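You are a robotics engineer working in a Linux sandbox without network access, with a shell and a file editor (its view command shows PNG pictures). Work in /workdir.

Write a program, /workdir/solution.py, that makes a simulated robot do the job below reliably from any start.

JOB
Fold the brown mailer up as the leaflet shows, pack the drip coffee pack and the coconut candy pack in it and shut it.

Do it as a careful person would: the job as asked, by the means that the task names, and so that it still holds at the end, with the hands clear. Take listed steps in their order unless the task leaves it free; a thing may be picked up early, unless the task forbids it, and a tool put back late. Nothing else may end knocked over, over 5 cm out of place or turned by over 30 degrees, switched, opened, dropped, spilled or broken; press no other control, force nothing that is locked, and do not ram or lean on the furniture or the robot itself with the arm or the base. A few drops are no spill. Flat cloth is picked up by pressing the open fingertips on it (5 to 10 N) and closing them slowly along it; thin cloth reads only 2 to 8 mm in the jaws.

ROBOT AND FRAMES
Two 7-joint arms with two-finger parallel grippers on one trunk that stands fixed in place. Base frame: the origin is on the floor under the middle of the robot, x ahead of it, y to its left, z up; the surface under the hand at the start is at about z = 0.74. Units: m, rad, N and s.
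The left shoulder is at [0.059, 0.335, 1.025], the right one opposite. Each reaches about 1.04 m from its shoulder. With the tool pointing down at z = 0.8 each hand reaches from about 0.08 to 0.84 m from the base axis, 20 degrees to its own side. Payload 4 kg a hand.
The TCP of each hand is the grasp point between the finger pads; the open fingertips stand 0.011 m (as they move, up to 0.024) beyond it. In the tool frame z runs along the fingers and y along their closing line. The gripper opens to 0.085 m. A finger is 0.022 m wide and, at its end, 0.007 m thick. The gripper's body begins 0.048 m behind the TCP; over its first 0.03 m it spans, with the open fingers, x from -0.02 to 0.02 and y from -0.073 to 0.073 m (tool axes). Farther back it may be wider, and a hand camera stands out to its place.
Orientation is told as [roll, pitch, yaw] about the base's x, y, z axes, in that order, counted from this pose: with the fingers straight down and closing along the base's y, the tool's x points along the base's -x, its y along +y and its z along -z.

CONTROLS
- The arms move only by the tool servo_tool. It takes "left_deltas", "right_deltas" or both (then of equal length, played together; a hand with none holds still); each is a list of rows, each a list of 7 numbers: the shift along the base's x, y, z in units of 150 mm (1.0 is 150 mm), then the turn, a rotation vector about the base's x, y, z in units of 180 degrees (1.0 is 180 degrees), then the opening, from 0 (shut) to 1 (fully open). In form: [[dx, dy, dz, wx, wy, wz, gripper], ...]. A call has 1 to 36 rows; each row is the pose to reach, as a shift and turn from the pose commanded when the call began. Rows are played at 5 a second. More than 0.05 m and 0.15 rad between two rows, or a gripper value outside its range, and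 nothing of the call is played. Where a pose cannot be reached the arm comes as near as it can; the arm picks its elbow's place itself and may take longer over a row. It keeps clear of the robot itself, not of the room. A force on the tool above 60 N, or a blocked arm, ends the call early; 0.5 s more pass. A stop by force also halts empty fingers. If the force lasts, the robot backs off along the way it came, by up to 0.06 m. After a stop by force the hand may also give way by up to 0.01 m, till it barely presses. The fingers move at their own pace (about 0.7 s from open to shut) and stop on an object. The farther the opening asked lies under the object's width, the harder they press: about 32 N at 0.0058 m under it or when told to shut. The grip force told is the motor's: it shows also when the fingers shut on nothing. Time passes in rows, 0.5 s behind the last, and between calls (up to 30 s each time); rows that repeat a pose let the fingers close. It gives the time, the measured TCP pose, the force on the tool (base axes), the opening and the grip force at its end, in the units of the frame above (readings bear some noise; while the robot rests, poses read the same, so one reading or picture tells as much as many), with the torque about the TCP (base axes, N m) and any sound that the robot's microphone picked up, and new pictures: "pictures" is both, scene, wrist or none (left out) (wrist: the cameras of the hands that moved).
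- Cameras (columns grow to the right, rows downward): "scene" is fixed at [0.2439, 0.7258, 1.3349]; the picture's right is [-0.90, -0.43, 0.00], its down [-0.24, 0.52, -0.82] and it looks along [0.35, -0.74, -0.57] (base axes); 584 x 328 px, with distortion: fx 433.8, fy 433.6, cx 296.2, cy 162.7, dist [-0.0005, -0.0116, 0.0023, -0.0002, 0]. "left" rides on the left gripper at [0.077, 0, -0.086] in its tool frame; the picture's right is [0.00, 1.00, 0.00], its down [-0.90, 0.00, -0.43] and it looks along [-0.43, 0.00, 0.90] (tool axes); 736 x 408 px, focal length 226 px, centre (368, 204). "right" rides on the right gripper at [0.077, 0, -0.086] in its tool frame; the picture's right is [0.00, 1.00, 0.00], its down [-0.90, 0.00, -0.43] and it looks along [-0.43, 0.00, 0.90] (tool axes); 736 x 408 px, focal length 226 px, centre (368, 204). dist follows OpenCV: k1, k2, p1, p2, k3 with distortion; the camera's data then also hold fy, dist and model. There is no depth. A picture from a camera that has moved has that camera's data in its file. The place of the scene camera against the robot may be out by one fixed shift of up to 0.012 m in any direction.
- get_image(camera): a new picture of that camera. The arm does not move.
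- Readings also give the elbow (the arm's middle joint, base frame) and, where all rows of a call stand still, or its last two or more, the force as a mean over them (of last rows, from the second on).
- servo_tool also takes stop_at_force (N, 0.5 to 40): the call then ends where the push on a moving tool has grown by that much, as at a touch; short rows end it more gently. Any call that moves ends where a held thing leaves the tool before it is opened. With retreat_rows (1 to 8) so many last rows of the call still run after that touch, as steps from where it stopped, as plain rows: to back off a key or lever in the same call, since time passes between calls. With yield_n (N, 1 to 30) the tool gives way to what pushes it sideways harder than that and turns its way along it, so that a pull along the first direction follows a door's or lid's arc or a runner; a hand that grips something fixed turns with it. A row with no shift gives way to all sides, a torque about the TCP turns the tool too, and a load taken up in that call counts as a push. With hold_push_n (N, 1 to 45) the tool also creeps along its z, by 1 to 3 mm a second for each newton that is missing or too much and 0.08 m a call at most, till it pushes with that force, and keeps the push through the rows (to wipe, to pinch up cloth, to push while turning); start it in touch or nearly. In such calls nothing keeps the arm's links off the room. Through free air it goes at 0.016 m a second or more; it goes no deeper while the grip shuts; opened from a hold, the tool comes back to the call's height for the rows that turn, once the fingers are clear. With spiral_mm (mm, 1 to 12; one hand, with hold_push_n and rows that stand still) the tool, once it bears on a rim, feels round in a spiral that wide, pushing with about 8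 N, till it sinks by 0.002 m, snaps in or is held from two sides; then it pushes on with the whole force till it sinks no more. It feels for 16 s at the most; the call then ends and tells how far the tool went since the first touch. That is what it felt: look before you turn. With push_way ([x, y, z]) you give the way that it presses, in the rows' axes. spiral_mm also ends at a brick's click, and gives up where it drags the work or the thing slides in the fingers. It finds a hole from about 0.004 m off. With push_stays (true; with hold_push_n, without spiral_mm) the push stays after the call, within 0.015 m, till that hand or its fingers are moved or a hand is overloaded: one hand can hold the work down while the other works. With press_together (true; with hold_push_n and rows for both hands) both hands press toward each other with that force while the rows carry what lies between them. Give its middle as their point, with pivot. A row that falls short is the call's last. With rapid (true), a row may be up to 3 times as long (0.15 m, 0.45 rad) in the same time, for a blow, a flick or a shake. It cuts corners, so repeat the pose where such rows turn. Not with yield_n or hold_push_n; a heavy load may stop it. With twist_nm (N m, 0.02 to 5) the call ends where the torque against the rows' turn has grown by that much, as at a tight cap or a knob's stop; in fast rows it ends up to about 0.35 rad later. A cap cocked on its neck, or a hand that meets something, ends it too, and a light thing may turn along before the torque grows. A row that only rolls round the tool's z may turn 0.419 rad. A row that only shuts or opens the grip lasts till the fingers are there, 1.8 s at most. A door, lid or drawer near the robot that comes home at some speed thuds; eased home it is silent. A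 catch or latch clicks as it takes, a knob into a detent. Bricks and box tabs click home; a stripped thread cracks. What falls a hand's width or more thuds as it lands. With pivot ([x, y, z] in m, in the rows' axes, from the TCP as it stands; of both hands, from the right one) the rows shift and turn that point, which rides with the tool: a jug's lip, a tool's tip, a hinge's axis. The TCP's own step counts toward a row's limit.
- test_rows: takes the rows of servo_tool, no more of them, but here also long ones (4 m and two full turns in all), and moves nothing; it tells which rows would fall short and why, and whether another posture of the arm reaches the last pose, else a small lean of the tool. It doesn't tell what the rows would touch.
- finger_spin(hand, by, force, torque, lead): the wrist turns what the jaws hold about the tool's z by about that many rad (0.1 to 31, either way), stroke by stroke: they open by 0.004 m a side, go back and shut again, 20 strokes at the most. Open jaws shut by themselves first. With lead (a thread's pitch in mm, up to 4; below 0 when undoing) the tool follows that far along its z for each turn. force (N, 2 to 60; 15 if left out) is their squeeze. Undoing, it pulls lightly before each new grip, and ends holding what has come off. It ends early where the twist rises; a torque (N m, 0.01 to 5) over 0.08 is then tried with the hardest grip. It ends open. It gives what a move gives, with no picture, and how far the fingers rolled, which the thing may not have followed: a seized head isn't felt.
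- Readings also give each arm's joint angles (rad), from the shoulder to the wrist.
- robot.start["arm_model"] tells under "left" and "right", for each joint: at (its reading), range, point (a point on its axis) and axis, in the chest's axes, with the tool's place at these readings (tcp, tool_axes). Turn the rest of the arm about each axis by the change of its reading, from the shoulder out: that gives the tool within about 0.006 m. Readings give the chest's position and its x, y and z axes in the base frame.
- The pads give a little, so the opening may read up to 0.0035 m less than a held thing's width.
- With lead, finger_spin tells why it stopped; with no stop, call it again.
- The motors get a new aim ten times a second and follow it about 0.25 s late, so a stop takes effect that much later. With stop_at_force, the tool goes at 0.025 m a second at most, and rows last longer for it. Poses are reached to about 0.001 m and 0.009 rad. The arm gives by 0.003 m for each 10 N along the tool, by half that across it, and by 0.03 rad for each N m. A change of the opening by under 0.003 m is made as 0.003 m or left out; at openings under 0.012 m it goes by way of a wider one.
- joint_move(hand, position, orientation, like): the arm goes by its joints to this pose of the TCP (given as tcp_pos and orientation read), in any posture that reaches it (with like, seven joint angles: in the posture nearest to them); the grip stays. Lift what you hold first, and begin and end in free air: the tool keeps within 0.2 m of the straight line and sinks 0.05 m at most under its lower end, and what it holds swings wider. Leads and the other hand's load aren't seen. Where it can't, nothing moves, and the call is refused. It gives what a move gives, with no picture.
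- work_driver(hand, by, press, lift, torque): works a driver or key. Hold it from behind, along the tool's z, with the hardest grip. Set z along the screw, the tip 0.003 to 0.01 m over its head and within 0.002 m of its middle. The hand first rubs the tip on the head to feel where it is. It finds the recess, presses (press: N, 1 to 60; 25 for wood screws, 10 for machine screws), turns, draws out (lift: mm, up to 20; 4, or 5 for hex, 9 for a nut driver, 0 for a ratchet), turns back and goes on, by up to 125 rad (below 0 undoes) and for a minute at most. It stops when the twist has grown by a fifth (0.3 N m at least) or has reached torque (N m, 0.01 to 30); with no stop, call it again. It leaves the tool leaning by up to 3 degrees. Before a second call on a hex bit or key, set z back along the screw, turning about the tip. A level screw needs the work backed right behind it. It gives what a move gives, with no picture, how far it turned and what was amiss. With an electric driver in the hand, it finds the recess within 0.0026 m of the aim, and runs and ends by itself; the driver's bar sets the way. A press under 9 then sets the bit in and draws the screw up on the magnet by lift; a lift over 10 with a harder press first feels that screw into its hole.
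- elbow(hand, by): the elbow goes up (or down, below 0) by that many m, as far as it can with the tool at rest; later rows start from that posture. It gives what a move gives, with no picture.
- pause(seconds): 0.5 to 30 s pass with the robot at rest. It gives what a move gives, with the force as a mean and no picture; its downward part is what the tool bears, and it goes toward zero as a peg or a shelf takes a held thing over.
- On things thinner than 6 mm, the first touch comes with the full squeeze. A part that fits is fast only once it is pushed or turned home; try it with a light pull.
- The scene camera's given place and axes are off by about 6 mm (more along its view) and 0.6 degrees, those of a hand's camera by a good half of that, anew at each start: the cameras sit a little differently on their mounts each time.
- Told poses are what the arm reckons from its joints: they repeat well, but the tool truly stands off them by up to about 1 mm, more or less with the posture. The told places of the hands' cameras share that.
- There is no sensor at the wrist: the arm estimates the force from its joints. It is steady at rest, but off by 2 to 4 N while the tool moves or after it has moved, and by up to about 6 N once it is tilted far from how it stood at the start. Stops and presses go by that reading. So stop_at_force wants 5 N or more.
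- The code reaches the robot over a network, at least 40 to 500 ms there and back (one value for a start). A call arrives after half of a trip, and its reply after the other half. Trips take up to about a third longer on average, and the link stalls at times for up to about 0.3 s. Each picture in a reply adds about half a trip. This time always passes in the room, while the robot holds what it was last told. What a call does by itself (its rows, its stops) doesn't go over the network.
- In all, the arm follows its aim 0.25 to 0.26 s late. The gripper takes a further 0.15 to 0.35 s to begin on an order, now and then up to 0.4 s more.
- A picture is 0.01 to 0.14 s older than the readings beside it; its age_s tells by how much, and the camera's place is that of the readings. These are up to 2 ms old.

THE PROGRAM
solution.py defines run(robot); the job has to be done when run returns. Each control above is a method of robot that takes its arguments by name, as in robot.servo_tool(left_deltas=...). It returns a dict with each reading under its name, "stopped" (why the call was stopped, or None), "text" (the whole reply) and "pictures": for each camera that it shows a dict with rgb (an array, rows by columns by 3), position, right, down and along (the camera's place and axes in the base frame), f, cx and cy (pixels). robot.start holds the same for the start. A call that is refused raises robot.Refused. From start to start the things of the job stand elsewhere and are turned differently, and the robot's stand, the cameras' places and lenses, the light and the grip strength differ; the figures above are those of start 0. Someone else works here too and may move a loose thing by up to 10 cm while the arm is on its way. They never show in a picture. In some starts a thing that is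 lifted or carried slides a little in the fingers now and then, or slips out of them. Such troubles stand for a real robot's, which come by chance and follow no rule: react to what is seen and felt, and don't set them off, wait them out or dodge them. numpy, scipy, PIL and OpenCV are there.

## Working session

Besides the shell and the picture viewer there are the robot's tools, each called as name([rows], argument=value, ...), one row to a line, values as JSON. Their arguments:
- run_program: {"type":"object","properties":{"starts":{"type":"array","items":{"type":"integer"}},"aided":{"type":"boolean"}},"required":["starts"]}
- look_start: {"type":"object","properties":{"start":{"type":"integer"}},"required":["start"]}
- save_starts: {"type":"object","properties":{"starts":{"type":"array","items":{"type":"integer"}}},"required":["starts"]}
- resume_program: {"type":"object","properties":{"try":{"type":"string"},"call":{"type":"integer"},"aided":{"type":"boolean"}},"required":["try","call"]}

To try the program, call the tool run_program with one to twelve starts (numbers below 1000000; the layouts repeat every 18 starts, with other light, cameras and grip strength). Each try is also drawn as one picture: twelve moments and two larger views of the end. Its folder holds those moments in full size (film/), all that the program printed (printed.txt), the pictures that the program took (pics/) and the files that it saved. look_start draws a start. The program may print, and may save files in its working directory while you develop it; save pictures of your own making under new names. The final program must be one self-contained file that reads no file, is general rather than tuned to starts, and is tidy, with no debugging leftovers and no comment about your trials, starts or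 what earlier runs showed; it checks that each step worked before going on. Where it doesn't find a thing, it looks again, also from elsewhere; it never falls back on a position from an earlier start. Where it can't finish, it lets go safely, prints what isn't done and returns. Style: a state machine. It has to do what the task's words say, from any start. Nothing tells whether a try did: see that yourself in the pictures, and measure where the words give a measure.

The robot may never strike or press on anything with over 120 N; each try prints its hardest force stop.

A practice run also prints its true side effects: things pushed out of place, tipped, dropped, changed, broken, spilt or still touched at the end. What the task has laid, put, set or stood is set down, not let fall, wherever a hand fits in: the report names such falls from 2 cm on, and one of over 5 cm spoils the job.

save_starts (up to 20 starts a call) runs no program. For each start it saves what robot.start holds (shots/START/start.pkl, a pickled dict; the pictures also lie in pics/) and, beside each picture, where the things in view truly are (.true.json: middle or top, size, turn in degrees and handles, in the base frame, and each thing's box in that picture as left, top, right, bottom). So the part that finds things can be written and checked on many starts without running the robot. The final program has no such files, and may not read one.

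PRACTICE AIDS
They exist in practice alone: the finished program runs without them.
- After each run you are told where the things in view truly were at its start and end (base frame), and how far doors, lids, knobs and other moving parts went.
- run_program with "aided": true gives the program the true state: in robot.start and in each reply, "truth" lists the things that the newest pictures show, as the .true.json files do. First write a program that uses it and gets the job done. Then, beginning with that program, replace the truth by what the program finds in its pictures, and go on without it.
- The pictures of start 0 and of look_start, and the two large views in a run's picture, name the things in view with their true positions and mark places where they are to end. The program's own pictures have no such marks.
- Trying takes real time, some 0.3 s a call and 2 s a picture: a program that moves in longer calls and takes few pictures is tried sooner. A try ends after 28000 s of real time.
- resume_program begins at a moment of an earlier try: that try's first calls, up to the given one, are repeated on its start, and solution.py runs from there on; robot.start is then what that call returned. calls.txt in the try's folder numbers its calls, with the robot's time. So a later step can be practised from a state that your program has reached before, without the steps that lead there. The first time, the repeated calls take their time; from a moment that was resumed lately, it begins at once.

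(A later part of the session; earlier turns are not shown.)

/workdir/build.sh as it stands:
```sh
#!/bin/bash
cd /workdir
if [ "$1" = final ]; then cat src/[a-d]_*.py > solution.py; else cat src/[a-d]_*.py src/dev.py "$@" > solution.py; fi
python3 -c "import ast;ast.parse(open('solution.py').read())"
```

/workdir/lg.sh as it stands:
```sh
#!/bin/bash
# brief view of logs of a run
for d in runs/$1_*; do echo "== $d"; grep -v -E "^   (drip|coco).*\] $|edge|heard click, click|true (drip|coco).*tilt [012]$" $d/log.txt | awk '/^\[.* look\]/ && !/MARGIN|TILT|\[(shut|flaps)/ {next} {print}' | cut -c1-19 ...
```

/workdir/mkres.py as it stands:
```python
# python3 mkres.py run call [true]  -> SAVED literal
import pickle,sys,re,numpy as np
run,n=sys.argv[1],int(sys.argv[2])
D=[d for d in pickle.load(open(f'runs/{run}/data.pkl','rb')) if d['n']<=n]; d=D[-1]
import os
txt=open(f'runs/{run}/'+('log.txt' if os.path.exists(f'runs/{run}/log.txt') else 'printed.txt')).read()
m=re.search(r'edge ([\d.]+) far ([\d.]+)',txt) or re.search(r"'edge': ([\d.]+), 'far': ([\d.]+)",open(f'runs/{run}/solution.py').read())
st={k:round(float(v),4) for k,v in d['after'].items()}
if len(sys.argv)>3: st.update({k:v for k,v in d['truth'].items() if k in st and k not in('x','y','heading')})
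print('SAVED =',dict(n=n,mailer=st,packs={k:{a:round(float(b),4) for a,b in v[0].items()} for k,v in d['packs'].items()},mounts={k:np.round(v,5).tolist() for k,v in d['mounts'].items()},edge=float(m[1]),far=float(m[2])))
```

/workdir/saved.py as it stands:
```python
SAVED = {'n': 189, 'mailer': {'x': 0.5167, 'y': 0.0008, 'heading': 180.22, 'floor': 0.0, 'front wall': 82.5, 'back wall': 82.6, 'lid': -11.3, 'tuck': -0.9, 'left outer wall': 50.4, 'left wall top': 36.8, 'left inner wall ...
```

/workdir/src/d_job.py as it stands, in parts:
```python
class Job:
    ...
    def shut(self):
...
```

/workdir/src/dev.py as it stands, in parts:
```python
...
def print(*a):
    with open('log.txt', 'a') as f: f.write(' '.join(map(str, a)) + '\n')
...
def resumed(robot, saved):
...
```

run_program(starts=[34,43,44,45,47,50,53], aided=true)

```text
start 34: the program ran to its end; ended at 914 s after 325 calls; force stops 0; side effects: none; picture: runs/061_start34/film.png
truly, at the start (base frame, m): brown mailer middle [0.575, -0.009, 0.741], turned 70.0 degrees; drip coffee pack middle [0.733, 0.358, 0.749], turned -51.0 degrees; brown mailer inside top [0.571, -0.008, 0.743], turned 70.0 degrees; coconut candy pack middle [0.686, -0.232, 0.749], turned 130.0 degrees; brown mailer right lid wing middle [0.438, 0.158, 0.741], turned to 0.0 degrees (shut 90.0, open 0.0); brown mailer right back ear middle [0.53, 0.137, 0.741], turned to 0.0 degrees (shut 90.0, open 0.0); brown mailer right inner wall middle [0.643, 0.178, 0.741], turned to 0.0 degrees (shut 90.0, open 0.0); brown mailer right wall top middle [0.631, 0.146, 0.741], turned to 0.0 degrees (shut 90.0, open 0.0); brown mailer right outer wall middle [0.619, 0.113, 0.741], turned to 0.0 degrees (shut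 90.0, open 0.0); brown mailer lid middle [0.402, 0.053, 0.741], turned to -0.0 degrees (shut 90.0, open 0.0); brown mailer left back ear middle [0.447, -0.093, 0.741], turned to 0.0 degrees (shut 90.0, open 0.0); brown mailer back wall middle [0.488, 0.022, 0.741], turned to -0.0 degrees (shut 90.0, open 0.0); brown mailer left wall top middle [0.519, -0.164, 0.741], turned to 0.0 degrees (shut 90.0, open 0.0); brown mailer left inner wall middle [0.508, -0.196, 0.741], turned to 0.0 degrees (shut 90.0, open 0.0); brown mailer left outer wall middle [0.531, -0.131, 0.741], turned to 0.0 degrees (shut 90.0, open 0.0); brown mailer tuck flap middle [0.319, 0.083, 0.741], turned to -0.0 degrees (shut 90.0, open 0.0)
truly, at the end (base frame, m): brown mailer left wall top middle [0.503, -0.093, 0.805], turned to 80.8 degrees (shut 90.0, open 0.0); brown mailer right wall top middle [0.502, 0.097, 0.805], turned to 80.7 degrees (shut 90.0, open 0.0); brown mailer left outer wall middle [0.503, -0.097, 0.773], turned to 89.6 degrees (shut 90.0, open 0.0); brown mailer right outer wall middle [0.502, 0.1, 0.773], turned to 89.6 degrees (shut 90.0, open 0.0); brown mailer right lid wing middle [0.502, 0.084, 0.779], turned to 102.0 degrees (shut 90.0, open 0.0); brown mailer left inner wall middle [0.503, -0.089, 0.775], turned to 98.4 degrees (shut 90.0, open 0.0); brown mailer right inner wall middle [0.502, 0.093, 0.775], turned to 98.6 degrees (shut 90.0, open 0.0); brown mailer lid middle [0.502, 0.002, 0.802], turned to 91.0 degrees (shut 90.0, open 0.0); brown mailer back wall middle [0.441, 0.002, 0.773], turned to 91.2 degrees (shut 90.0, open 0.0); brown mailer front wall middle [0.564, 0.002, 0.773], turned to 89.2 degrees (shut 90.0, open 0.0)
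truly, parts that move: brown mailer right lid wing turns from 90 (shut) to 0 (open) degrees: 0 at the start, 0 to 172 on the way, 102 at the end; brown mailer right back ear turns from 90 (shut) to 0 (open) degrees: 0 at the start, -49.1 to 149.2 on the way, 89.6 at the end; brown mailer right inner wall turns from 90 (shut) to 0 (open) degrees: 0 at the start, 0 to 108.6 on the way, 98.6 at the end; brown mailer right wall top turns from 90 (shut) to 0 (open) degrees: 0 at the start, 0 to 98.7 on the way, 80.7 at the end; brown mailer right outer wall turns from 90 (shut) to 0 (open) degrees: 0 at the start, 0 to 90.4 on the way, 89.6 at the end; brown mailer lid turns from 90 (shut) to 0 (open) degrees: -0 at the start, -25.6 to 91 on the way, 91 at the end; brown mailer left back ear turns from 90 (shut) to 0 (open) degrees: 0 at the start, -49.1 to 150.9 on the way, 89.6 at the end; brown mailer back wall turns from 90 (shut) to 0 (open) degrees: -0 at the start, -0 to 152.1 on the way, 91.2 at the end

start 43: the program ran to its end; ended at 903 s after 341 calls; force stops 0; side effects: none; picture: runs/061_start43/film.png
truly, at the start (base frame, m): brown mailer middle [0.466, -0.046, 0.741], turned -112.0 degrees; drip coffee pack middle [0.674, 0.182, 0.749], turned 176.0 degrees; brown mailer inside top [0.47, -0.048, 0.743], turned -112.0 degrees; coconut candy pack middle [0.483, -0.356, 0.749], turned -114.0 degrees; brown mailer left inner wall middle [0.542, 0.138, 0.741], turned to 0.0 degrees (shut 90.0, open 0.0); brown mailer left wall top middle [0.529, 0.106, 0.741], turned to 0.0 degrees (shut 90.0, open 0.0); brown mailer left outer wall middle [0.516, 0.074, 0.741], turned to 0.0 degrees (shut 90.0, open 0.0); brown mailer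 left front ear middle [0.428, 0.102, 0.741], turned to -0.0 degrees (shut 90.0, open 0.0); brown mailer left back ear middle [0.598, 0.032, 0.741], turned to 0.0 degrees (shut 90.0, open 0.0); brown mailer front wall middle [0.381, -0.011, 0.741], turned to 0.0 degrees (shut 90.0, open 0.0); brown mailer right back ear middle [0.505, -0.194, 0.741], turned to 0.0 degrees (shut 90.0, open 0.0); brown mailer left lid wing middle [0.68, -0.014, 0.741], turned to 0.0 degrees (shut 90.0, open 0.0); brown mailer right inner wall middle [0.391, -0.231, 0.741], turned to 0.0 degrees (shut 90.0, open 0.0); brown mailer right wall top middle [0.404, -0.199, 0.741], turned to 0.0 degrees (shut 90.0, open 0.0); brown mailer back wall middle [0.553, -0.082, 0.741], turned to -0.0 degrees (shut 90.0, open 0.0); brown mailer right outer wall middle [0.417, -0.167, 0.741], turned to 0.0 degrees (shut 90.0, open 0.0)
truly, at the end (base frame, m): brown mailer right wall top middle [0.51, 0.094, 0.804], turned to 94.4 degrees (shut 90.0, open 0.0); brown mailer left wall top middle [0.519, -0.096, 0.805], turned to 82.1 degrees (shut 90.0, open 0.0); brown mailer right outer wall middle [0.51, 0.097, 0.773], turned to 89.6 degrees (shut 90.0, open 0.0); brown mailer right lid wing middle [0.51, 0.081, 0.779], turned to 101.8 degrees (shut 90.0, open 0.0); brown mailer right inner wall middle [0.51, 0.09, 0.773], turned to 85.0 degrees (shut 90.0, open 0.0); brown mailer left outer wall middle [0.519, -0.1, 0.773], turned to 89.6 degrees (shut 90.0, open 0.0); brown mailer left lid wing middle [0.518, -0.083, 0.779], turned to 101.7 degrees (shut 90.0, open 0.0); brown mailer left inner wall middle [0.519, -0.092, 0.774], turned to 97.2 degrees (shut 90.0, open 0.0); brown mailer lid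 middle [0.514, -0.001, 0.802], turned to 91.5 degrees (shut 90.0, open 0.0); brown mailer front wall middle [0.576, 0.002, 0.773], turned to 89.4 degrees (shut 90.0, open 0.0); brown mailer back wall middle [0.454, -0.004, 0.773], turned to 90.7 degrees (shut 90.0, open 0.0)
truly, parts that move: brown mailer left inner wall turns from 90 (shut) to 0 (open) degrees: 0 at the start, 0 to 108.4 on the way, 97.2 at the end; brown mailer left wall top turns from 90 (shut) to 0 (open) degrees: 0 at the start, 0 to 98.4 on the way, 82.1 at the end; brown mailer left outer wall turns from 90 (shut) to 0 (open) degrees: 0 at the start, 0 to 90.4 on the way, 89.6 at the end; brown mailer left front ear turns from 90 (shut) to 0 (open) degrees: -0 at the start, -50.2 to 153.3 on the way, 89.5 at the end; brown mailer left back ear turns from 90 (shut) to 0 (open) degrees: 0 at the start, -55.3 to 148.1 on the way, 89.6 at the end; brown mailer front wall turns from 90 (shut) to 0 (open) degrees: 0 at the start, 0 to 152.4 on the way, 89.4 at the end; brown mailer right back ear turns from 90 (shut) to 0 (open) degrees: 0 at the start, -55.3 to 151.4 on the way, 89.6 at the end; brown mailer left lid wing turns from 90 (shut) to 0 (open) degrees: 0 at the start, 0 to 172 on the way, 101.7 at the end

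start 44: the program ran to its end; ended at 818 s after 313 calls; force stops 0; side effects: none; picture: runs/061_start44/film.png
truly, at the start (base frame, m): brown mailer middle [0.559, 0.081, 0.741], turned -53.0 degrees; drip coffee pack middle [0.633, 0.449, 0.749], turned -108.0 degrees; brown mailer inside top [0.562, 0.083, 0.743], turned -53.0 degrees; coconut candy pack middle [0.8, -0.238, 0.749], turned -154.0 degrees; brown mailer left lid wing middle [0.642, 0.28, 0.741], turned to 0.0 degrees (shut 90.0, open 0.0); brown mailer left back ear middle [0.56, 0.234, 0.741], turned to 0.0 degrees (shut 90.0, open 0.0); brown mailer left inner wall middle [0.44, 0.241, 0.741], turned to 0.0 degrees (shut 90.0, open 0.0); brown mailer left wall top middle [0.461, 0.213, 0.741], turned to 0.0 degrees (shut 90.0, open 0.0); brown mailer left outer wall middle [0.482, 0.185, 0.741], turned to 0.0 degrees (shut 90.0, open 0.0); brown mailer lid middle [0.707, 0.191, 0.741], turned to -0.0 degrees (shut 90.0, open 0.0); brown mailer back wall middle [0.634, 0.136, 0.741], turned to -0.0 degrees (shut 90.0, open 0.0); brown mailer tuck flap middle [0.778, 0.243, 0.741], turned to -0.0 degrees (shut 90.0, open 0.0); brown mailer left front ear middle [0.412, 0.124, 0.741], turned to -0.0 degrees (shut 90.0, open 0.0); brown mailer front wall middle [0.485, 0.025, 0.741], turned to 0.0 degrees (shut 90.0, open 0.0); brown mailer right lid wing middle [0.774, 0.102, 0.741], turned to 0.0 degrees (shut 90.0, open 0.0); brown mailer right back ear middle [0.706, 0.037, 0.741], turned to 0.0 degrees (shut 90.0, open 0.0)
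truly, at the end (base frame, m): brown mailer middle [0.506, -0.002, 0.741], turned 90.0 degrees; brown mailer left wall top middle [0.506, -0.097, 0.805], turned to 81.8 degrees (shut 90.0, open 0.0); brown mailer right wall top middle [0.506, 0.094, 0.805], turned to 80.7 degrees (shut 90.0, open 0.0); brown mailer left outer wall middle [0.506, -0.1, 0.773], turned to 89.6 degrees (shut 90.0, open 0.0); brown mailer right outer wall middle [0.506, 0.097, 0.773], turned to 89.6 degrees (shut 90.0, open 0.0); brown mailer left lid wing middle [0.505, -0.084, 0.779], turned to 102.1 degrees (shut 90.0, open 0.0); brown mailer right lid wing middle [0.505, 0.081, 0.779], turned to 101.7 degrees (shut 90.0, open 0.0); brown mailer left inner wall middle [0.506, -0.093, 0.774], turned to 97.5 degrees (shut 90.0, open 0.0); brown mailer right inner wall middle [0.506, 0.09, 0.775], turned to 98.6 degrees (shut 90.0, open 0.0); brown mailer lid middle [0.505, -0.002, 0.802], turned to 91.0 degrees (shut 90.0, open 0.0); brown mailer back wall middle [0.445, -0.002, 0.773], turned to 91.2 degrees (shut 90.0, open 0.0); brown mailer front wall middle [0.568, -0.002, 0.773], turned to 89.2 degrees (shut 90.0, open 0.0)
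truly, parts that move: brown mailer left lid wing turns from 90 (shut) to 0 (open) degrees: 0 at the start, 0 to 172 on the way, 102.1 at the end; brown mailer left back ear turns from 90 (shut) to 0 (open) degrees: 0 at the start, -51.7 to 148.4 on the way, 89.6 at the end; brown mailer left inner wall turns from 90 (shut) to 0 (open) degrees: 0 at the start, 0 to 109.6 on the way, 97.5 at the end; brown mailer left wall top turns from 90 (shut) to 0 (open) degrees: 0 at the start, 0 to 98.8 on the way, 81.8 at the end; brown mailer left outer wall turns from 90 (shut) to 0 (open) degrees: 0 at the start, 0 to 90.4 on the way, 89.6 at the end; brown mailer lid turns from 90 (shut) to 0 (open) degrees: -0 at the start, -26.6 to 91 on the way, 91 at the end; brown mailer back wall turns from 90 (shut) to 0 (open) degrees: -0 at the start, -0 to 152.8 on the way, 91.2 at the end; brown mailer tuck flap turns from 90 (shut) to 0 (open) degrees: -0 at the start, -0.8 to 119.7 on the way, 88.6 at the end

start 45: the program ran to its end; ended at 965 s after 341 calls; force stops 0; side effects: none; picture: runs/061_start45/film.png
truly, at the start (base frame, m): brown mailer middle [0.52, 0.023, 0.741], turned -99.0 degrees; drip coffee pack middle [0.738, 0.18, 0.749], turned -175.0 degrees; brown mailer inside top [0.524, 0.022, 0.743], turned -99.0 degrees; coconut candy pack middle [0.682, -0.262, 0.749], turned 21.0 degrees; brown mailer right inner wall middle [0.488, -0.174, 0.741], turned to 0.0 degrees (shut 90.0, open 0.0); brown mailer left inner wall middle [0.552, 0.219, 0.741], turned to 0.0 degrees (shut 90.0, open 0.0); brown mailer left wall top middle [0.547, 0.185, 0.741], turned to 0.0 degrees (shut 90.0, open 0.0); brown mailer left front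 ear middle [0.449, 0.158, 0.741], turned to -0.0 degrees (shut 90.0, open 0.0); brown mailer right wall top middle [0.494, -0.14, 0.741], turned to 0.0 degrees (shut 90.0, open 0.0); brown mailer left outer wall middle [0.541, 0.151, 0.741], turned to 0.0 degrees (shut 90.0, open 0.0); brown mailer right outer wall middle [0.499, -0.106, 0.741], turned to 0.0 degrees (shut 90.0, open 0.0); brown mailer right back ear middle [0.591, -0.113, 0.741], turned to 0.0 degrees (shut 90.0, open 0.0); brown mailer right front ear middle [0.41, -0.083, 0.741], turned to -0.0 degrees (shut 90.0, open 0.0); brown mailer left back ear middle [0.63, 0.129, 0.741], turned to 0.0 degrees (shut 90.0, open 0.0); brown mailer front wall middle [0.429, 0.038, 0.741], turned to 0.0 degrees (shut 90.0, open 0.0); brown mailer right lid wing middle [0.685, -0.116, 0.741], turned to 0.0 degrees (shut 90.0, open 0.0)
truly, at the end (base frame, m): brown mailer left wall top middle [0.508, -0.095, 0.805], turned to 83.0 degrees (shut 90.0, open 0.0); brown mailer right wall top middle [0.505, 0.095, 0.804], turned to 91.4 degrees (shut 90.0, open 0.0); brown mailer left outer wall middle [0.508, -0.098, 0.773], turned to 89.6 degrees (shut 90.0, open 0.0); brown mailer right outer wall middle [0.505, 0.099, 0.773], turned to 89.6 degrees (shut 90.0, open 0.0); brown mailer right lid wing middle [0.505, 0.082, 0.779], turned to 101.9 degrees (shut 90.0, open 0.0); brown mailer left lid wing middle [0.508, -0.082, 0.779], turned to 103.0 degrees (shut 90.0, open 0.0); brown mailer left inner wall middle [0.508, -0.091, 0.774], turned to 96.3 degrees (shut 90.0, open 0.0); brown mailer right inner wall middle [0.505, 0.092, 0.773], turned to 87.9 degrees (shut 90.0, open 0.0); brown mailer lid middle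 [0.506, 0.0, 0.802], turned to 91.0 degrees (shut 90.0, open 0.0); brown mailer back wall middle [0.446, -0.001, 0.773], turned to 91.2 degrees (shut 90.0, open 0.0); brown mailer front wall middle [0.569, 0.001, 0.773], turned to 89.2 degrees (shut 90.0, open 0.0)
truly, parts that move: brown mailer right inner wall turns from 90 (shut) to 0 (open) degrees: 0 at the start, 0 to 108.4 on the way, 87.9 at the end; brown mailer left inner wall turns from 90 (shut) to 0 (open) degrees: 0 at the start, 0 to 101.5 on the way, 96.3 at the end; brown mailer left wall top turns from 90 (shut) to 0 (open) degrees: 0 at the start, 0 to 99 on the way, 83 at the end; brown mailer left front ear turns from 90 (shut) to 0 (open) degrees: -0 at the start, -51.4 to 151.5 on the way, 89.5 at the end; brown mailer right wall top turns from 90 (shut) to 0 (open) degrees: 0 at the start, -0.2 to 98.6 on the way, 91.4 at the end; brown mailer left outer wall turns from 90 (shut) to 0 (open) degrees: 0 at the start, 0 to 90.4 on the way, 89.6 at the end; brown mailer right outer wall turns from 90 (shut) to 0 (open) degrees: 0 at the start, 0 to 90.4 on the way, 89.6 at the end; brown mailer right back ear turns from 90 (shut) to 0 (open) degrees: 0 at the start, -52.3 to 148.7 on the way, 89.6 at the end

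start 47: the program ran to its end; ended at 888 s after 330 calls; force stops 0; side effects: none; picture: runs/061_start47/film.png
truly, at the start (base frame, m): brown mailer middle [0.631, -0.049, 0.741], turned 29.0 degrees; drip coffee pack middle [0.672, 0.296, 0.749], turned -8.0 degrees; brown mailer inside top [0.629, -0.045, 0.743], turned 29.0 degrees; coconut candy pack middle [0.665, -0.368, 0.749], turned 74.0 degrees; brown mailer left inner wall middle [0.456, -0.145, 0.741], turned to 0.0 degrees (shut 90.0, open 0.0); brown mailer left front ear middle [0.568, -0.188, 0.741], turned to -0.0 degrees (shut 90.0, open 0.0); brown mailer tuck flap middle [0.499, 0.189, 0.741], turned to -0.0 degrees (shut 90.0, open 0.0); brown mailer left wall top middle [0.486, -0.129, 0.741], turned to 0.0 degrees (shut 90.0, open 0.0); brown mailer left lid wing middle [0.444, 0.06, 0.741], turned to 0.0 degrees (shut 90.0, open 0.0); brown mailer lid middle [0.541, 0.113, 0.741], turned to -0.0 degrees (shut 90.0, open 0.0); brown mailer left outer wall middle [0.517, -0.112, 0.741], turned to 0.0 degrees (shut 90.0, open 0.0); brown mailer left back ear middle [0.479, -0.028, 0.741], turned to 0.0 degrees (shut 90.0, open 0.0); brown mailer back wall middle [0.586, 0.033, 0.741], turned to -0.0 degrees (shut 90.0, open 0.0); brown mailer right lid wing middle [0.637, 0.167, 0.741], turned to 0.0 degrees (shut 90.0, open 0.0); brown mailer front wall middle [0.676, -0.13, 0.741], turned to 0.0 degrees (shut 90.0, open 0.0); brown mailer right back ear middle [0.693, 0.091, 0.741], turned to 0.0 degrees (shut 90.0, open 0.0)
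truly, at the end (base frame, m): brown mailer right wall top middle [0.526, 0.097, 0.804], turned to 94.5 degrees (shut 90.0, open 0.0); brown mailer left wall top middle [0.54, -0.093, 0.805], turned to 80.9 degrees (shut 90.0, open 0.0); brown mailer right lid wing middle [0.529, 0.084, 0.786], turned to 101.9 degrees (shut 90.0, open 0.0); brown mailer left lid wing middle [0.541, -0.079, 0.786], turned to 102.9 degrees (shut 90.0, open 0.0); brown mailer right outer wall middle [0.526, 0.1, 0.773], turned to 89.6 degrees (shut 90.0, open 0.0); brown mailer left outer wall middle [0.54, -0.096, 0.773], turned to 89.6 degrees (shut 90.0, open 0.0); brown mailer lid middle [0.533, 0.002, 0.809], turned to 84.8 degrees (shut 90.0, open 0.0); brown mailer tuck flap middle [0.592, 0.006, 0.785], turned to 94.5 degrees (shut 90.0, open 0.0); brown mailer back wall middle [0.473, -0.002, 0.773], turned to 91.1 degrees (shut 90.0, open 0.0); brown mailer front wall middle [0.595, 0.007, 0.773], turned to 89.6 degrees (shut 90.0, open 0.0)
truly, parts that move: brown mailer left inner wall turns from 90 (shut) to 0 (open) degrees: 0 at the start, 0 to 109 on the way, 98.4 at the end; brown mailer left front ear turns from 90 (shut) to 0 (open) degrees: -0 at the start, -44.6 to 151.4 on the way, 89.6 at the end; brown mailer tuck flap turns from 90 (shut) to 0 (open) degrees: -0 at the start, -1.2 to 120.3 on the way, 94.5 at the end; brown mailer left wall top turns from 90 (shut) to 0 (open) degrees: 0 at the start, 0 to 98.5 on the way, 80.9 at the end; brown mailer left lid wing turns from 90 (shut) to 0 (open) degrees: 0 at the start, 0 to 172 on the way, 102.9 at the end; brown mailer lid turns from 90 (shut) to 0 (open) degrees: -0 at the start, -28.4 to 84.8 on the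 way, 84.8 at the end; brown mailer left outer wall turns from 90 (shut) to 0 (open) degrees: 0 at the start, 0 to 90.4 on the way, 89.6 at the end; brown mailer left back ear turns from 90 (shut) to 0 (open) degrees: 0 at the start, -57.7 to 148 on the way, 89.6 at the end

start 50: the program ran to its end; ended at 853 s after 301 calls; force stops 0; side effects: none; picture: runs/061_start50/film.png
truly, at the start (base frame, m): brown mailer middle [0.57, 0.0, 0.741], turned -5.0 degrees; drip coffee pack middle [0.733, 0.417, 0.749], turned 97.0 degrees; brown mailer inside top [0.571, 0.004, 0.743], turned -5.0 degrees; coconut candy pack middle [0.597, -0.249, 0.749], turned -33.0 degrees; brown mailer front wall middle [0.562, -0.093, 0.741], turned to 0.0 degrees (shut 90.0, open 0.0); brown mailer left front ear middle [0.44, -0.08, 0.741], turned to -0.0 degrees (shut 90.0, open 0.0); brown mailer right front ear middle [0.684, -0.103, 0.741], turned to -0.0 degrees (shut 90.0, open 0.0); brown mailer left lid wing middle [0.477, 0.195, 0.741], turned to 0.0 degrees (shut 90.0, open 0.0); brown mailer left outer wall middle [0.441, 0.012, 0.741], turned to -0.0 degrees (shut 90.0, open 0.0); brown mailer tuck flap middle [0.595, 0.271, 0.741], turned to -0.0 degrees (shut 90.0, open 0.0); brown mailer left wall top middle [0.406, 0.015, 0.741], turned to 0.0 degrees (shut 90.0, open 0.0); brown mailer lid middle [0.587, 0.183, 0.741], turned to -0.0 degrees (shut 90.0, open 0.0); brown mailer left back ear middle [0.457, 0.102, 0.741], turned to 0.0 degrees (shut 90.0, open 0.0); brown mailer left inner wall middle [0.372, 0.018, 0.741], turned to 0.0 degrees (shut 90.0, open 0.0); brown mailer right outer wall middle [0.7, -0.012, 0.741], turned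 to 0.0 degrees (shut 90.0, open 0.0); brown mailer back wall middle [0.579, 0.093, 0.741], turned to -0.0 degrees (shut 90.0, open 0.0)
truly, at the end (base frame, m): brown mailer left wall top middle [0.507, -0.096, 0.805], turned to 81.3 degrees (shut 90.0, open 0.0); brown mailer right wall top middle [0.507, 0.095, 0.805], turned to 82.7 degrees (shut 90.0, open 0.0); brown mailer left outer wall middle [0.507, -0.099, 0.773], turned to 89.6 degrees (shut 90.0, open 0.0); brown mailer right outer wall middle [0.507, 0.098, 0.773], turned to 89.6 degrees (shut 90.0, open 0.0); brown mailer left lid wing middle [0.507, -0.083, 0.779], turned to 101.9 degrees (shut 90.0, open 0.0); brown mailer right lid wing middle [0.506, 0.081, 0.779], turned to 102.9 degrees (shut 90.0, open 0.0); brown mailer left inner wall middle [0.507, -0.092, 0.775], turned to 98.0 degrees (shut 90.0, open 0.0); brown mailer right inner wall middle [0.507, 0.091, 0.774], turned to 96.5 degrees (shut 90.0, open 0.0); brown mailer lid middle [0.507, -0.001, 0.802], turned to 91.0 degrees (shut 90.0, open 0.0); brown mailer back wall middle [0.446, -0.001, 0.773], turned to 91.2 degrees (shut 90.0, open 0.0); brown mailer front wall middle [0.569, 0.0, 0.773], turned to 89.2 degrees (shut 90.0, open 0.0)
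truly, parts that move: brown mailer front wall turns from 90 (shut) to 0 (open) degrees: 0 at the start, 0 to 153.4 on the way, 89.2 at the end; brown mailer left front ear turns from 90 (shut) to 0 (open) degrees: -0 at the start, -53.7 to 152.3 on the way, 89.5 at the end; brown mailer right front ear turns from 90 (shut) to 0 (open) degrees: -0 at the start, -53.7 to 150.9 on the way, 89.5 at the end; brown mailer left lid wing turns from 90 (shut) to 0 (open) degrees: 0 at the start, 0 to 172 on the way, 101.9 at the end; brown mailer left outer wall turns from 90 (shut) to 0 (open) degrees: -0 at the start, -0 to 90.4 on the way, 89.6 at the end; brown mailer tuck flap turns from 90 (shut) to 0 (open) degrees: -0 at the start, -0.7 to 120.1 on the way, 88.6 at the end; brown mailer left wall top turns from 90 (shut) to 0 (open) degrees: 0 at the start, 0 to 98.2 on the way, 81.3 at the end; brown mailer lid turns from 90 (shut) to 0 (open) degrees: -0 at the start, -26.4 to 91 on the way, 91 at the end

start 53: the program ran to its end; ended at 903 s after 325 calls; force stops 0; side effects: none; picture: runs/061_start53/film.png
truly, at the start (base frame, m): brown mailer middle [0.519, -0.091, 0.741], turned -114.0 degrees; drip coffee pack middle [0.442, 0.278, 0.749], turned -170.0 degrees; brown mailer inside top [0.523, -0.093, 0.743], turned -114.0 degrees; coconut candy pack middle [0.82, -0.344, 0.749], turned -166.0 degrees; brown mailer right wall top middle [0.453, -0.242, 0.741], turned to 0.0 degrees (shut 90.0, open 0.0); brown mailer right outer wall middle [0.467, -0.21, 0.741], turned to 0.0 degrees (shut 90.0, open 0.0); brown mailer right inner wall middle [0.439, -0.274, 0.741], turned to 0.0 degrees (shut 90.0, open 0.0); brown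 mailer right back ear middle [0.554, -0.24, 0.741], turned to 0.0 degrees (shut 90.0, open 0.0); brown mailer right front ear middle [0.386, -0.166, 0.741], turned to -0.0 degrees (shut 90.0, open 0.0); brown mailer right lid wing middle [0.644, -0.267, 0.741], turned to 0.0 degrees (shut 90.0, open 0.0); brown mailer back wall middle [0.604, -0.129, 0.741], turned to -0.0 degrees (shut 90.0, open 0.0); brown mailer front wall middle [0.434, -0.054, 0.741], turned to 0.0 degrees (shut 90.0, open 0.0); brown mailer lid middle [0.688, -0.166, 0.741], turned to -0.0 degrees (shut 90.0, open 0.0); brown mailer left inner wall middle [0.599, 0.091, 0.741], turned to 0.0 degrees (shut 90.0, open 0.0); brown mailer left front ear middle [0.484, 0.058, 0.741], turned to -0.0 degrees (shut 90.0, open 0.0); brown mailer left wall top middle [0.585, 0.06, 0.741], turned to 0.0 degrees (shut 90.0, open 0.0)
truly, at the end (base frame, m): brown mailer left wall top middle [0.506, -0.096, 0.805], turned to 80.6 degrees (shut 90.0, open 0.0); brown mailer right wall top middle [0.505, 0.094, 0.805], turned to 81.1 degrees (shut 90.0, open 0.0); brown mailer left outer wall middle [0.506, -0.1, 0.773], turned to 89.6 degrees (shut 90.0, open 0.0); brown mailer left lid wing middle [0.506, -0.083, 0.779], turned to 101.9 degrees (shut 90.0, open 0.0); brown mailer left inner wall middle [0.506, -0.092, 0.775], turned to 98.7 degrees (shut 90.0, open 0.0); brown mailer right outer wall middle [0.505, 0.097, 0.773], turned to 89.6 degrees (shut 90.0, open 0.0); brown mailer right lid wing middle [0.505, 0.081, 0.779], turned to 103.0 degrees (shut 90.0, open 0.0); brown mailer right inner wall middle [0.505, 0.09, 0.775], turned to 98.2 degrees (shut 90.0, open 0.0); brown mailer lid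 middle [0.505, -0.001, 0.802], turned to 91.4 degrees (shut 90.0, open 0.0); brown mailer back wall middle [0.445, -0.001, 0.773], turned to 90.8 degrees (shut 90.0, open 0.0); brown mailer front wall middle [0.568, -0.001, 0.773], turned to 89.6 degrees (shut 90.0, open 0.0)
truly, parts that move: brown mailer right wall top turns from 90 (shut) to 0 (open) degrees: 0 at the start, -0.1 to 99.4 on the way, 81.1 at the end; brown mailer right outer wall turns from 90 (shut) to 0 (open) degrees: 0 at the start, 0 to 90.4 on the way, 89.6 at the end; brown mailer right inner wall turns from 90 (shut) to 0 (open) degrees: 0 at the start, 0 to 109 on the way, 98.2 at the end; brown mailer right back ear turns from 90 (shut) to 0 (open) degrees: 0 at the start, -48.1 to 148.4 on the way, 89.6 at the end; brown mailer right front ear turns from 90 (shut) to 0 (open) degrees: -0 at the start, -52.7 to 150.9 on the way, 89.5 at the end; brown mailer right lid wing turns from 90 (shut) to 0 (open) degrees: 0 at the start, 0 to 172 on the way, 103 at the end; brown mailer back wall turns from 90 (shut) to 0 (open) degrees: -0 at the start, -0.1 to 151.8 on the way, 90.8 at the end; brown mailer front wall turns from 90 (shut) to 0 (open) degrees: 0 at the start, 0 to 153.1 on the way, 89.6 at the end
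```

```bash
cd /workdir && ./lg.sh 061 30; cat runs/061_start47/log.txt | tail -32 | cut -c1-200
```

```text
== runs/061_start34
[survey survey] #8 t=11 (0.574,-0.009,160) err -0.7,0.3,0.2 [569   0]
49.3/17.1 49.3/16.7 49.6/18.2 49.6/18.1 49.6/18.1    inside coco (0.499,0.004,90) err [-1. -1.] 1 [ 1. -2.] True
51.3/14.9 [pack confirm 215] #251 t=675 (0.500,0.002,180) err -0.3,-0.0,-0.1 [123  15]
51.3/15.1 51.3/15.6    inside drip (0.501,0.004,90) err [1. 1.] -0 [-1. -2.] True
[flaps confirm 721] #264 t=703 (0.500,0.002,180) err -0.5,-0.0,-0.0 [79  5]
[flaps confirm 707] #267 t=709 (0.500,0.002,180) err -0.5,-0.0,-0.0 [87  6]
[flaps look] #284 t=768 (0.500,0.002,180) err -0.6,0.2,0.1 T=61/60 Rw=102/100 MARGIN l4 0.21 ELBOW 0.95 [569   5]
[flaps confirm 867] #289 t=778 (0.500,0.002,180) err -0.6,0.2,0.1 [208   3]
[flaps look] #302 t=819 (0.501,0.002,180) err -0.9,0.1,-0.1 Lw=102/99 MARGIN r4 0.20 [592   6]
[shut look] #325 t=913 (0.503,0.002,180) err 0.8,0.2,-0.0 lid=-12/93 T=61/88 ELBOW 0.91 [596   0]
The mailer is folded, packed and shut.
== runs/061_start43
[survey survey] #8 t=10 (0.467,-0.047,338) err 0.9,-1.4,-0.2 [539   3]
49.3/12.5 49.3/12.6 51.2/11.7 51.2/12.2 49.3/12.1 49.3/12.3 49.3/12.0    inside coco (0.502,-0.005,90) err [-1. -1.] -0 [2. 2.] True
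51.2/11.7 [pack confirm 257] #267 t=675 (0.503,-0.004,180) err 1.4,-0.7,-0.1 [132  19]
51.2/11.6 51.2/12.0    inside drip (0.505,-0.005,90) err [ 2. -2.] -0 [-2.  1.] True
[flaps confirm 312] #283 t=705 (0.503,-0.004,180) err -0.6,-1.1,-0.1 [74  3]
[flaps look] #300 t=761 (0.506,-0.004,180) err 0.9,-0.9,0.0 T=61/61 Rw=102/100 MARGIN l7 0.18 [519  14]
[flaps confirm 564] #305 t=771 (0.506,-0.004,180) err -0.1,-1.9,0.0 [182  17]
[flaps look] #318 t=811 (0.508,-0.004,180) err 1.1,-0.5,-0.3 Lw=102/102 MARGIN r4 0.20 ELBOW 1.07 [539   8]
[shut look] #341 t=902 (0.516,-0.002,183) err 1.2,-1.2,-0.3 lid=-13/92 T=61/88 Rt=94/81 Ri=85/99 ELBOW 1.10 [586   0]
The mailer is folded, packed and shut.
== runs/061_start44
[survey survey] #8 t=14 (0.559,0.081,37) err 0.1,-0.5,-0.5 [466   1]
51.7/13.7 51.7/13.8 [place_blank look] #35 t=68 (0.555,0.006,86) err 0.4,-0.1,-0.2 MARGIN r7 0.29 [558   2]
50.0/13.5   #218 true coco [0.8, -0.238, 0.749] -> [0.533, -0.21, 0.773] yaw -154->91 tilt 11
50.0/14.1 50.0/13.3    inside coco (0.502,-0.001,-90) err [ 1. -1.] -1 [-0. -1.] True
51.2/13.2 [pack confirm 455] #239 t=596 (0.502,-0.002,180) err 0.7,-1.5,0.3 [126  15]
51.2/13.5 51.2/13.2    inside drip (0.503,-0.003,-90) err [2. 0.] 0 [-1.  1.] True
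[flaps confirm 433] #255 t=627 (0.502,-0.002,180) err -0.5,-0.7,0.1 [78  6]
[flaps look] #272 t=682 (0.503,-0.001,180) err 0.4,-0.3,0.3 T=60/60 Rw=102/99 MARGIN l4 0.20 [526  10]
[flaps confirm 853] #277 t=692 (0.503,-0.001,180) err -1.6,-0.3,0.3 [193   1]
[flaps look] #290 t=731 (0.506,-0.002,180) err -0.3,-0.7,0.3 Lw=102/99 MARGIN r4 0.22 [527  15]
[shut look] #313 t=817 (0.507,-0.002,180) err 1.2,-0.2,-0.0 lid=91/94 T=60/88 ELBOW 1.06 [546   0]
The mailer is folded, packed and shut.
== runs/061_start45
[survey survey] #8 t=11 (0.520,0.023,351) err 0.5,-0.3,-0.2 [552   1]
49.2/15.6 49.2/15.3 51.1/15.1 51.1/15.3 49.2/15.3 49.2/15.8 49.2/15.6    inside coco (0.504,0.002,-90) err [ 1. -0.] 0 [-1. -1.] True
51.1/14.9 [pack confirm 214] #267 t=719 (0.503,0.000,180) err 1.1,0.3,0.5 [103  18]
51.1/14.5 51.1/14.9    inside drip (0.504,0.000,-89) err [ 1. -1.] 1 [-1. -0.] True
[flaps confirm 481] #283 t=754 (0.503,-0.000,181) err -1.1,-1.1,0.6 [100   9]
[flaps look] #300 t=813 (0.505,0.001,181) err 0.2,-0.5,-0.1 T=61/61 Rw=102/100 MARGIN l7 0.15 [519   4]
[flaps confirm 753] #305 t=824 (0.505,0.001,181) err 0.2,0.5,-0.1 [194   1]
[flaps look] #318 t=871 (0.507,-0.000,181) err 0.2,-0.4,-0.1 Lw=103/100 MARGIN r4 0.23 ELBOW 1.10 [539   5]
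[shut confirm 942] #323 t=885 (0.507,-0.000,181) err 0.2,-0.4,-0.1 Rt=86/81 Ri=94/99 [249   0]
[shut look] #341 t=964 (0.509,-0.000,181) err 1.6,-0.2,-0.1 lid=91/94 T=61/88 Rt=91/81 Ri=88/99 ELBOW 1.10 [509   0]
The mailer is folded, packed and shut.
== runs/061_start47
[survey survey] #8 t=10 (0.631,-0.049,119) err 0.1,0.0,0.0 [550   4]
48.8/25.7 48.8/26.0 50.8/21.9 50.8/21.9 49.3/24.5 49.3/24.2 49.3/23.9    inside coco (0.519,-0.001,89) err [-0. -2.] -1 [0. 1.] True
50.8/19.9 [pack confirm 102] #255 t=652 (0.519,-0.000,179) err 1.1,-0.2,-0.5 [109  17]
50.8/20.2 50.8/19.9    inside drip (0.520,-0.002,90) err [ 1. -2.] 1 [-1.  2.] True
[flaps confirm 980] #268 t=680 (0.519,-0.001,180) err 1.3,-0.5,-0.5 [61  7]
[flaps confirm 338] #271 t=685 (0.519,-0.001,180) err -1.7,-1.5,0.5 [63  6]
[flaps look] #288 t=744 (0.522,0.000,180) err 0.4,-0.5,-0.3 T=61/61 Rw=102/100 MARGIN l4 0.26 ELBOW 1.10 [541   4]
[flaps confirm 695] #293 t=753 (0.522,0.000,180) err -1.6,-0.5,-0.3 [192   1]
[flaps look] #306 t=796 (0.525,0.000,180) err 0.1,-0.9,-0.5 Lw=103/99 MARGIN r4 0.23 [496   4]
[shut look] #330 t=887 (0.535,0.001,184) err 2.2,-0.6,-0.1 lid=85/87 T=61/88 Rt=94/81 Ri=85/99 ELBOW 1.04 [519   0]
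The mailer is folded, packed and shut.
== runs/061_start50
[survey survey] #8 t=10 (0.571,0.001,85) err 0.9,0.6,-0.2 [536   2]
49.7/14.7 49.7/14.4 49.7/14.5 49.7/14.2 49.7/14.1    inside coco (0.499,-0.000,90) err [-3.  1.] 1 [3. 0.] True
51.1/14.9 [pack confirm 699] #227 t=615 (0.502,-0.000,180) err 0.8,0.8,-0.1 [139  18]
51.1/14.6 51.1/14.1    inside drip (0.502,0.000,90) err [-0.  0.] -0 [-0. -0.] True
[flaps confirm 562] #243 t=649 (0.502,-0.000,180) err -1.4,1.0,-0.1 [74  5]
[flaps look] #260 t=711 (0.504,0.000,180) err 0.5,0.1,0.3 T=61/61 Rw=103/99 MARGIN l4 0.22 [531   3]
[flaps confirm 682] #265 t=721 (0.504,0.000,180) err -1.5,1.1,0.3 [194   3]
[flaps look] #278 t=762 (0.507,0.000,180) err 0.1,0.1,0.3 Lw=102/100 MARGIN r4 0.21 [514   3]
[shut look] #301 t=852 (0.508,0.000,180) err 1.4,1.5,0.2 lid=91/93 T=61/88 ELBOW 1.07 [500   0]
The mailer is folded, packed and shut.
== runs/061_start53
[survey survey] #8 t=11 (0.520,-0.092,336) err 0.7,-0.5,0.4 [473   1]
51.1/14.2 51.1/13.4 [sides confirm 910] #158 t=456 (0.501,0.000,180) err 1.2,0.1,-0.0 F=90/87 B=88/87 [192   3]
49.6/18.3   #230 true coco [0.82, -0.344, 0.749] -> [0.532, -0.209, 0.77] yaw -166->91 tilt 13
49.6/17.9 49.6/17.9    inside coco (0.504,0.002,-90) err [2. 1.] 0 [-3. -3.] True
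51.1/13.6 [pack confirm 211] #251 t=666 (0.501,-0.001,180) err 1.0,0.2,0.1 [112  16]
51.1/13.7 51.1/13.5    inside drip (0.502,-0.001,-90) err [ 1. -1.] 0 [-1.  0.] True
[flaps confirm 358] #267 t=696 (0.501,-0.001,180) err -0.7,-0.1,0.3 [63  3]
[flaps look] #284 t=759 (0.503,-0.001,181) err 0.3,-0.5,0.7 T=61/61 Rw=103/102 MARGIN l4 0.21 [546   1]
[flaps confirm 424] #289 t=769 (0.503,-0.001,181) err -1.7,-0.5,-0.3 [164   7]
[flaps look] #302 t=811 (0.507,-0.001,181) err 0.8,0.4,0.7 Lw=102/101 MARGIN r4 0.22 ELBOW 1.07 [501   2]
[shut confirm 866] #307 t=825 (0.507,-0.001,181) err 0.8,0.4,0.7 [234   1]
[shut look] #325 t=902 (0.508,-0.001,180) err 1.8,0.4,0.4 lid=-12/93 T=61/88 [506   0]
The mailer is folded, packed and shut.
[ears look] #129 t=355 (0.518,0.001,180) err 0.8,-1.5,-0.4 F=90/84 B=87/82 Lfe=88/87 Lbe=86/87 [436  13]
[ears look] #149 t=416 (0.518,-0.000,180) err 0.8,-0.0,-0.3 F=85/83 B=83/82 Rfe=88/87 Rbe=89/87 [448  15]
  #184 heard click, click
[sides look] #190 t=508 (0.518,-0.001,180) err 0.7,-1.5,-0.4 F=88/87 B=88/88 Lo=90/89 Lt=81/80 Li=98/99 Lbe=90/78 [466   4]
  #218 heard click, click
[sides look] #224 t=585 (0.518,-0.000,180) err 1.0,-0.4,-0.5 Ro=90/87 Rt=81/79 Ri=99/99 [458  10]
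   coco (0.686,-0.366,73) err [0. 1.] -1 [178   1] 
   grip 49.3 24.5
  #234 true coco [0.686, -0.367, 0.749] -> [0.546, -0.21, 0.775] yaw 74->-90 tilt 0
   grip 49.3 24.2
   grip 49.3 23.9
  #241 true coco [0.546, -0.21, 0.775] -> [0.519, 0.001, 0.752] yaw -90->-90 tilt 0
[pack look] #242 t=626 (0.519,-0.000,179) err 1.1,-0.2,-0.5 [458  10]
   inside coco (0.519,-0.001,89) err [-0. -2.] -1 [0. 1.] True
   drip (0.704,0.341,172) err [-0. -1.] 0 [99  8] 
   grip 50.8 19.9
  #255 true drip [0.704, 0.342, 0.749] -> [0.551, 0.21, 0.776] yaw -8->89 tilt 0
[pack confirm 102] #255 t=652 (0.519,-0.000,179) err 1.1,-0.2,-0.5 [109  17]
   grip 50.8 20.2
   grip 50.8 19.9
  #262 true drip [0.551, 0.21, 0.776] -> [0.519, 0.0, 0.77] yaw 89->89 tilt 0
[pack look] #263 t=669 (0.519,-0.001,180) err 1.3,-0.5,-0.5 [420  11]
   inside drip (0.520,-0.002,90) err [ 1. -2.] 1 [-1.  2.] True
[flaps confirm 980] #268 t=680 (0.519,-0.001,180) err 1.3,-0.5,-0.5 [61  7]
[flaps confirm 338] #271 t=685 (0.519,-0.001,180) err -1.7,-1.5,0.5 [63  6]
[flaps look] #288 t=744 (0.522,0.000,180) err 0.4,-0.5,-0.3 T=61/61 Rw=102/100 MARGIN l4 0.26 ELBOW 1.10 [541   4]
[flaps confirm 695] #293 t=753 (0.522,0.000,180) err -1.6,-0.5,-0.3 [192   1]
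[flaps look] #306 t=796 (0.525,0.000,180) err 0.1,-0.9,-0.5 Lw=103/99 MARGIN r4 0.23 [496   4]
  #329 true drip [0.525, 0.0, 0.77] -> [0.534, 0.001, 0.77] yaw 89->94 tilt 0
  #329 true coco [0.525, 0.001, 0.752] -> [0.534, 0.002, 0.752] yaw -90->-86 tilt 0
[shut look] #330 t=887 (0.535,0.001,184) err 2.2,-0.6,-0.1 lid=85/87 T=61/88 Rt=94/81 Ri=85/99 ELBOW 1.04 [519   0]
The mailer is folded, packed and shut.
```

View /workdir/runs/061_start47/film.png

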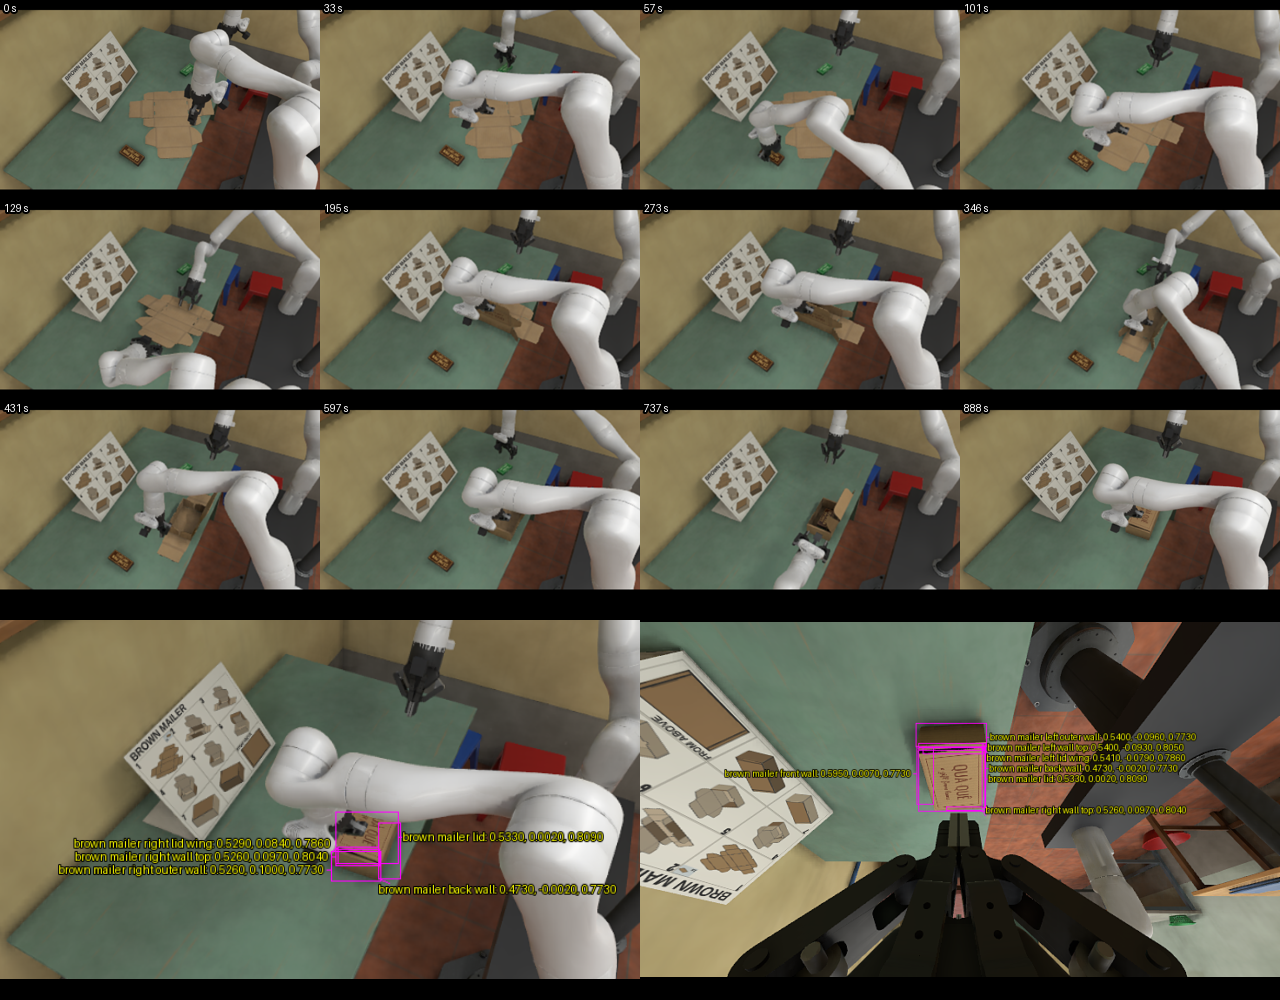

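```bash
cd /workdir
cat > t3.py <<'E'
def run(robot):
    global TRACE
    job = resumed(robot, SAVED); job.step = 'shut'; TRACE = True
    try:
        job.shut()
    except Trouble as t: print('TROUBLE', t)
E
python3 mkres.py 061_start47 306 > saved.py; ./build.sh saved.py t3.py; sed -n 300,335p runs/061_start47/calls.txt | cut -c1-160
```

```text
300 780.3 s pause
301 784.2 s servo_tool
302 786.0 s servo_tool
303 790.2 s servo_tool
304 796.0 s servo_tool
305 796.2 s get_image
306 796.4 s get_image
307 803.2 s servo_tool
308 805.4 s servo_tool
309 807.8 s servo_tool
310 809.2 s servo_tool
311 809.4 s get_image
312 812.3 s servo_tool
313 816.3 s servo_tool
314 822.0 s servo_tool
315 826.0 s servo_tool
316 828.9 s servo_tool
317 830.7 s servo_tool
318 832.1 s servo_tool
319 834.7 s servo_tool
320 837.7 s servo_tool
321 840.1 s servo_tool
322 842.5 s servo_tool
323 845.3 s servo_tool
324 875.9 s pause
325 877.1 s servo_tool
326 879.4 s servo_tool
327 881.8 s servo_tool
328 887.4 s servo_tool
329 887.5 s get_image
330 887.8 s get_image
```

resume_program(try="061_start47", call=306, aided=true)

```text
start 47: the program ran to its end; ended at 889 s after 24 calls; force stops 0; side effects: none; picture: runs/062_start47/film.png
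truly, at the start (base frame, m): brown mailer middle [0.631, -0.049, 0.741], turned 29.0 degrees; drip coffee pack middle [0.672, 0.296, 0.749], turned -8.0 degrees; brown mailer inside top [0.629, -0.045, 0.743], turned 29.0 degrees; coconut candy pack middle [0.665, -0.368, 0.749], turned 74.0 degrees; brown mailer left inner wall middle [0.456, -0.145, 0.741], turned to 0.0 degrees (shut 90.0, open 0.0); brown mailer left front ear middle [0.568, -0.188, 0.741], turned to -0.0 degrees (shut 90.0, open 0.0); brown mailer tuck flap middle [0.499, 0.189, 0.741], turned to -0.0 degrees (shut 90.0, open 0.0); brown mailer left wall top middle [0.486, -0.129, 0.741], turned to 0.0 degrees (shut 90.0, open 0.0); brown mailer left lid wing middle [0.444, 0.06, 0.741], turned to 0.0 degrees (shut 90.0, open 0.0); brown mailer lid middle [0.541, 0.113, 0.741], turned to -0.0 degrees (shut 90.0, open 0.0); brown mailer left outer wall middle [0.517, -0.112, 0.741], turned to 0.0 degrees (shut 90.0, open 0.0); brown mailer left back ear middle [0.479, -0.028, 0.741], turned to 0.0 degrees (shut 90.0, open 0.0); brown mailer back wall middle [0.586, 0.033, 0.741], turned to -0.0 degrees (shut 90.0, open 0.0); brown mailer right lid wing middle [0.637, 0.167, 0.741], turned to 0.0 degrees (shut 90.0, open 0.0); brown mailer front wall middle [0.676, -0.13, 0.741], turned to 0.0 degrees (shut 90.0, open 0.0); brown mailer right back ear middle [0.693, 0.091, 0.741], turned to 0.0 degrees (shut 90.0, open 0.0)
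truly, at the end (base frame, m): brown mailer left wall top middle [0.529, -0.094, 0.805], turned to 80.9 degrees (shut 90.0, open 0.0); brown mailer right wall top middle [0.526, 0.096, 0.804], turned to 94.7 degrees (shut 90.0, open 0.0); brown mailer right outer wall middle [0.526, 0.099, 0.773], turned to 89.6 degrees (shut 90.0, open 0.0); brown mailer left outer wall middle [0.529, -0.098, 0.773], turned to 89.6 degrees (shut 90.0, open 0.0); brown mailer right lid wing middle [0.525, 0.083, 0.779], turned to 101.9 degrees (shut 90.0, open 0.0); brown mailer left lid wing middle [0.528, -0.081, 0.779], turned to 102.9 degrees (shut 90.0, open 0.0); brown mailer left inner wall middle [0.528, -0.091, 0.775], turned to 98.4 degrees (shut 90.0, open 0.0); brown mailer right inner wall middle [0.526, 0.092, 0.773], turned to 84.6 degrees (shut 90.0, open 0.0); brown mailer lid middle [0.527, 0.001, 0.802], turned to 91.3 degrees (shut 90.0, open 0.0); brown mailer back wall middle [0.466, 0.0, 0.773], turned to 90.9 degrees (shut 90.0, open 0.0); brown mailer front wall middle [0.589, 0.002, 0.773], turned to 89.5 degrees (shut 90.0, open 0.0)
truly, parts that move: brown mailer left inner wall turns from 90 (shut) to 0 (open) degrees: 0 at the start, 0 to 109 on the way, 98.4 at the end; brown mailer left front ear turns from 90 (shut) to 0 (open) degrees: -0 at the start, -44.6 to 151.4 on the way, 89.5 at the end; brown mailer tuck flap turns from 90 (shut) to 0 (open) degrees: -0 at the start, -1.2 to 120.3 on the way, 88.3 at the end; brown mailer left wall top turns from 90 (shut) to 0 (open) degrees: 0 at the start, 0 to 98.5 on the way, 80.9 at the end; brown mailer left lid wing turns from 90 (shut) to 0 (open) degrees: 0 at the start, 0 to 172 on the way,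 102.9 at the end; brown mailer lid turns from 90 (shut) to 0 (open) degrees: -0 at the start, -28.4 to 91.3 on the way, 91.3 at the end; brown mailer left outer wall turns from 90 (shut) to 0 (open) degrees: 0 at the start, 0 to 90.4 on the way, 89.6 at the end; brown mailer left back ear turns from 90 (shut) to 0 (open) degrees: 0 at the start, -57.7 to 148 on the way, 89.6 at the end
```

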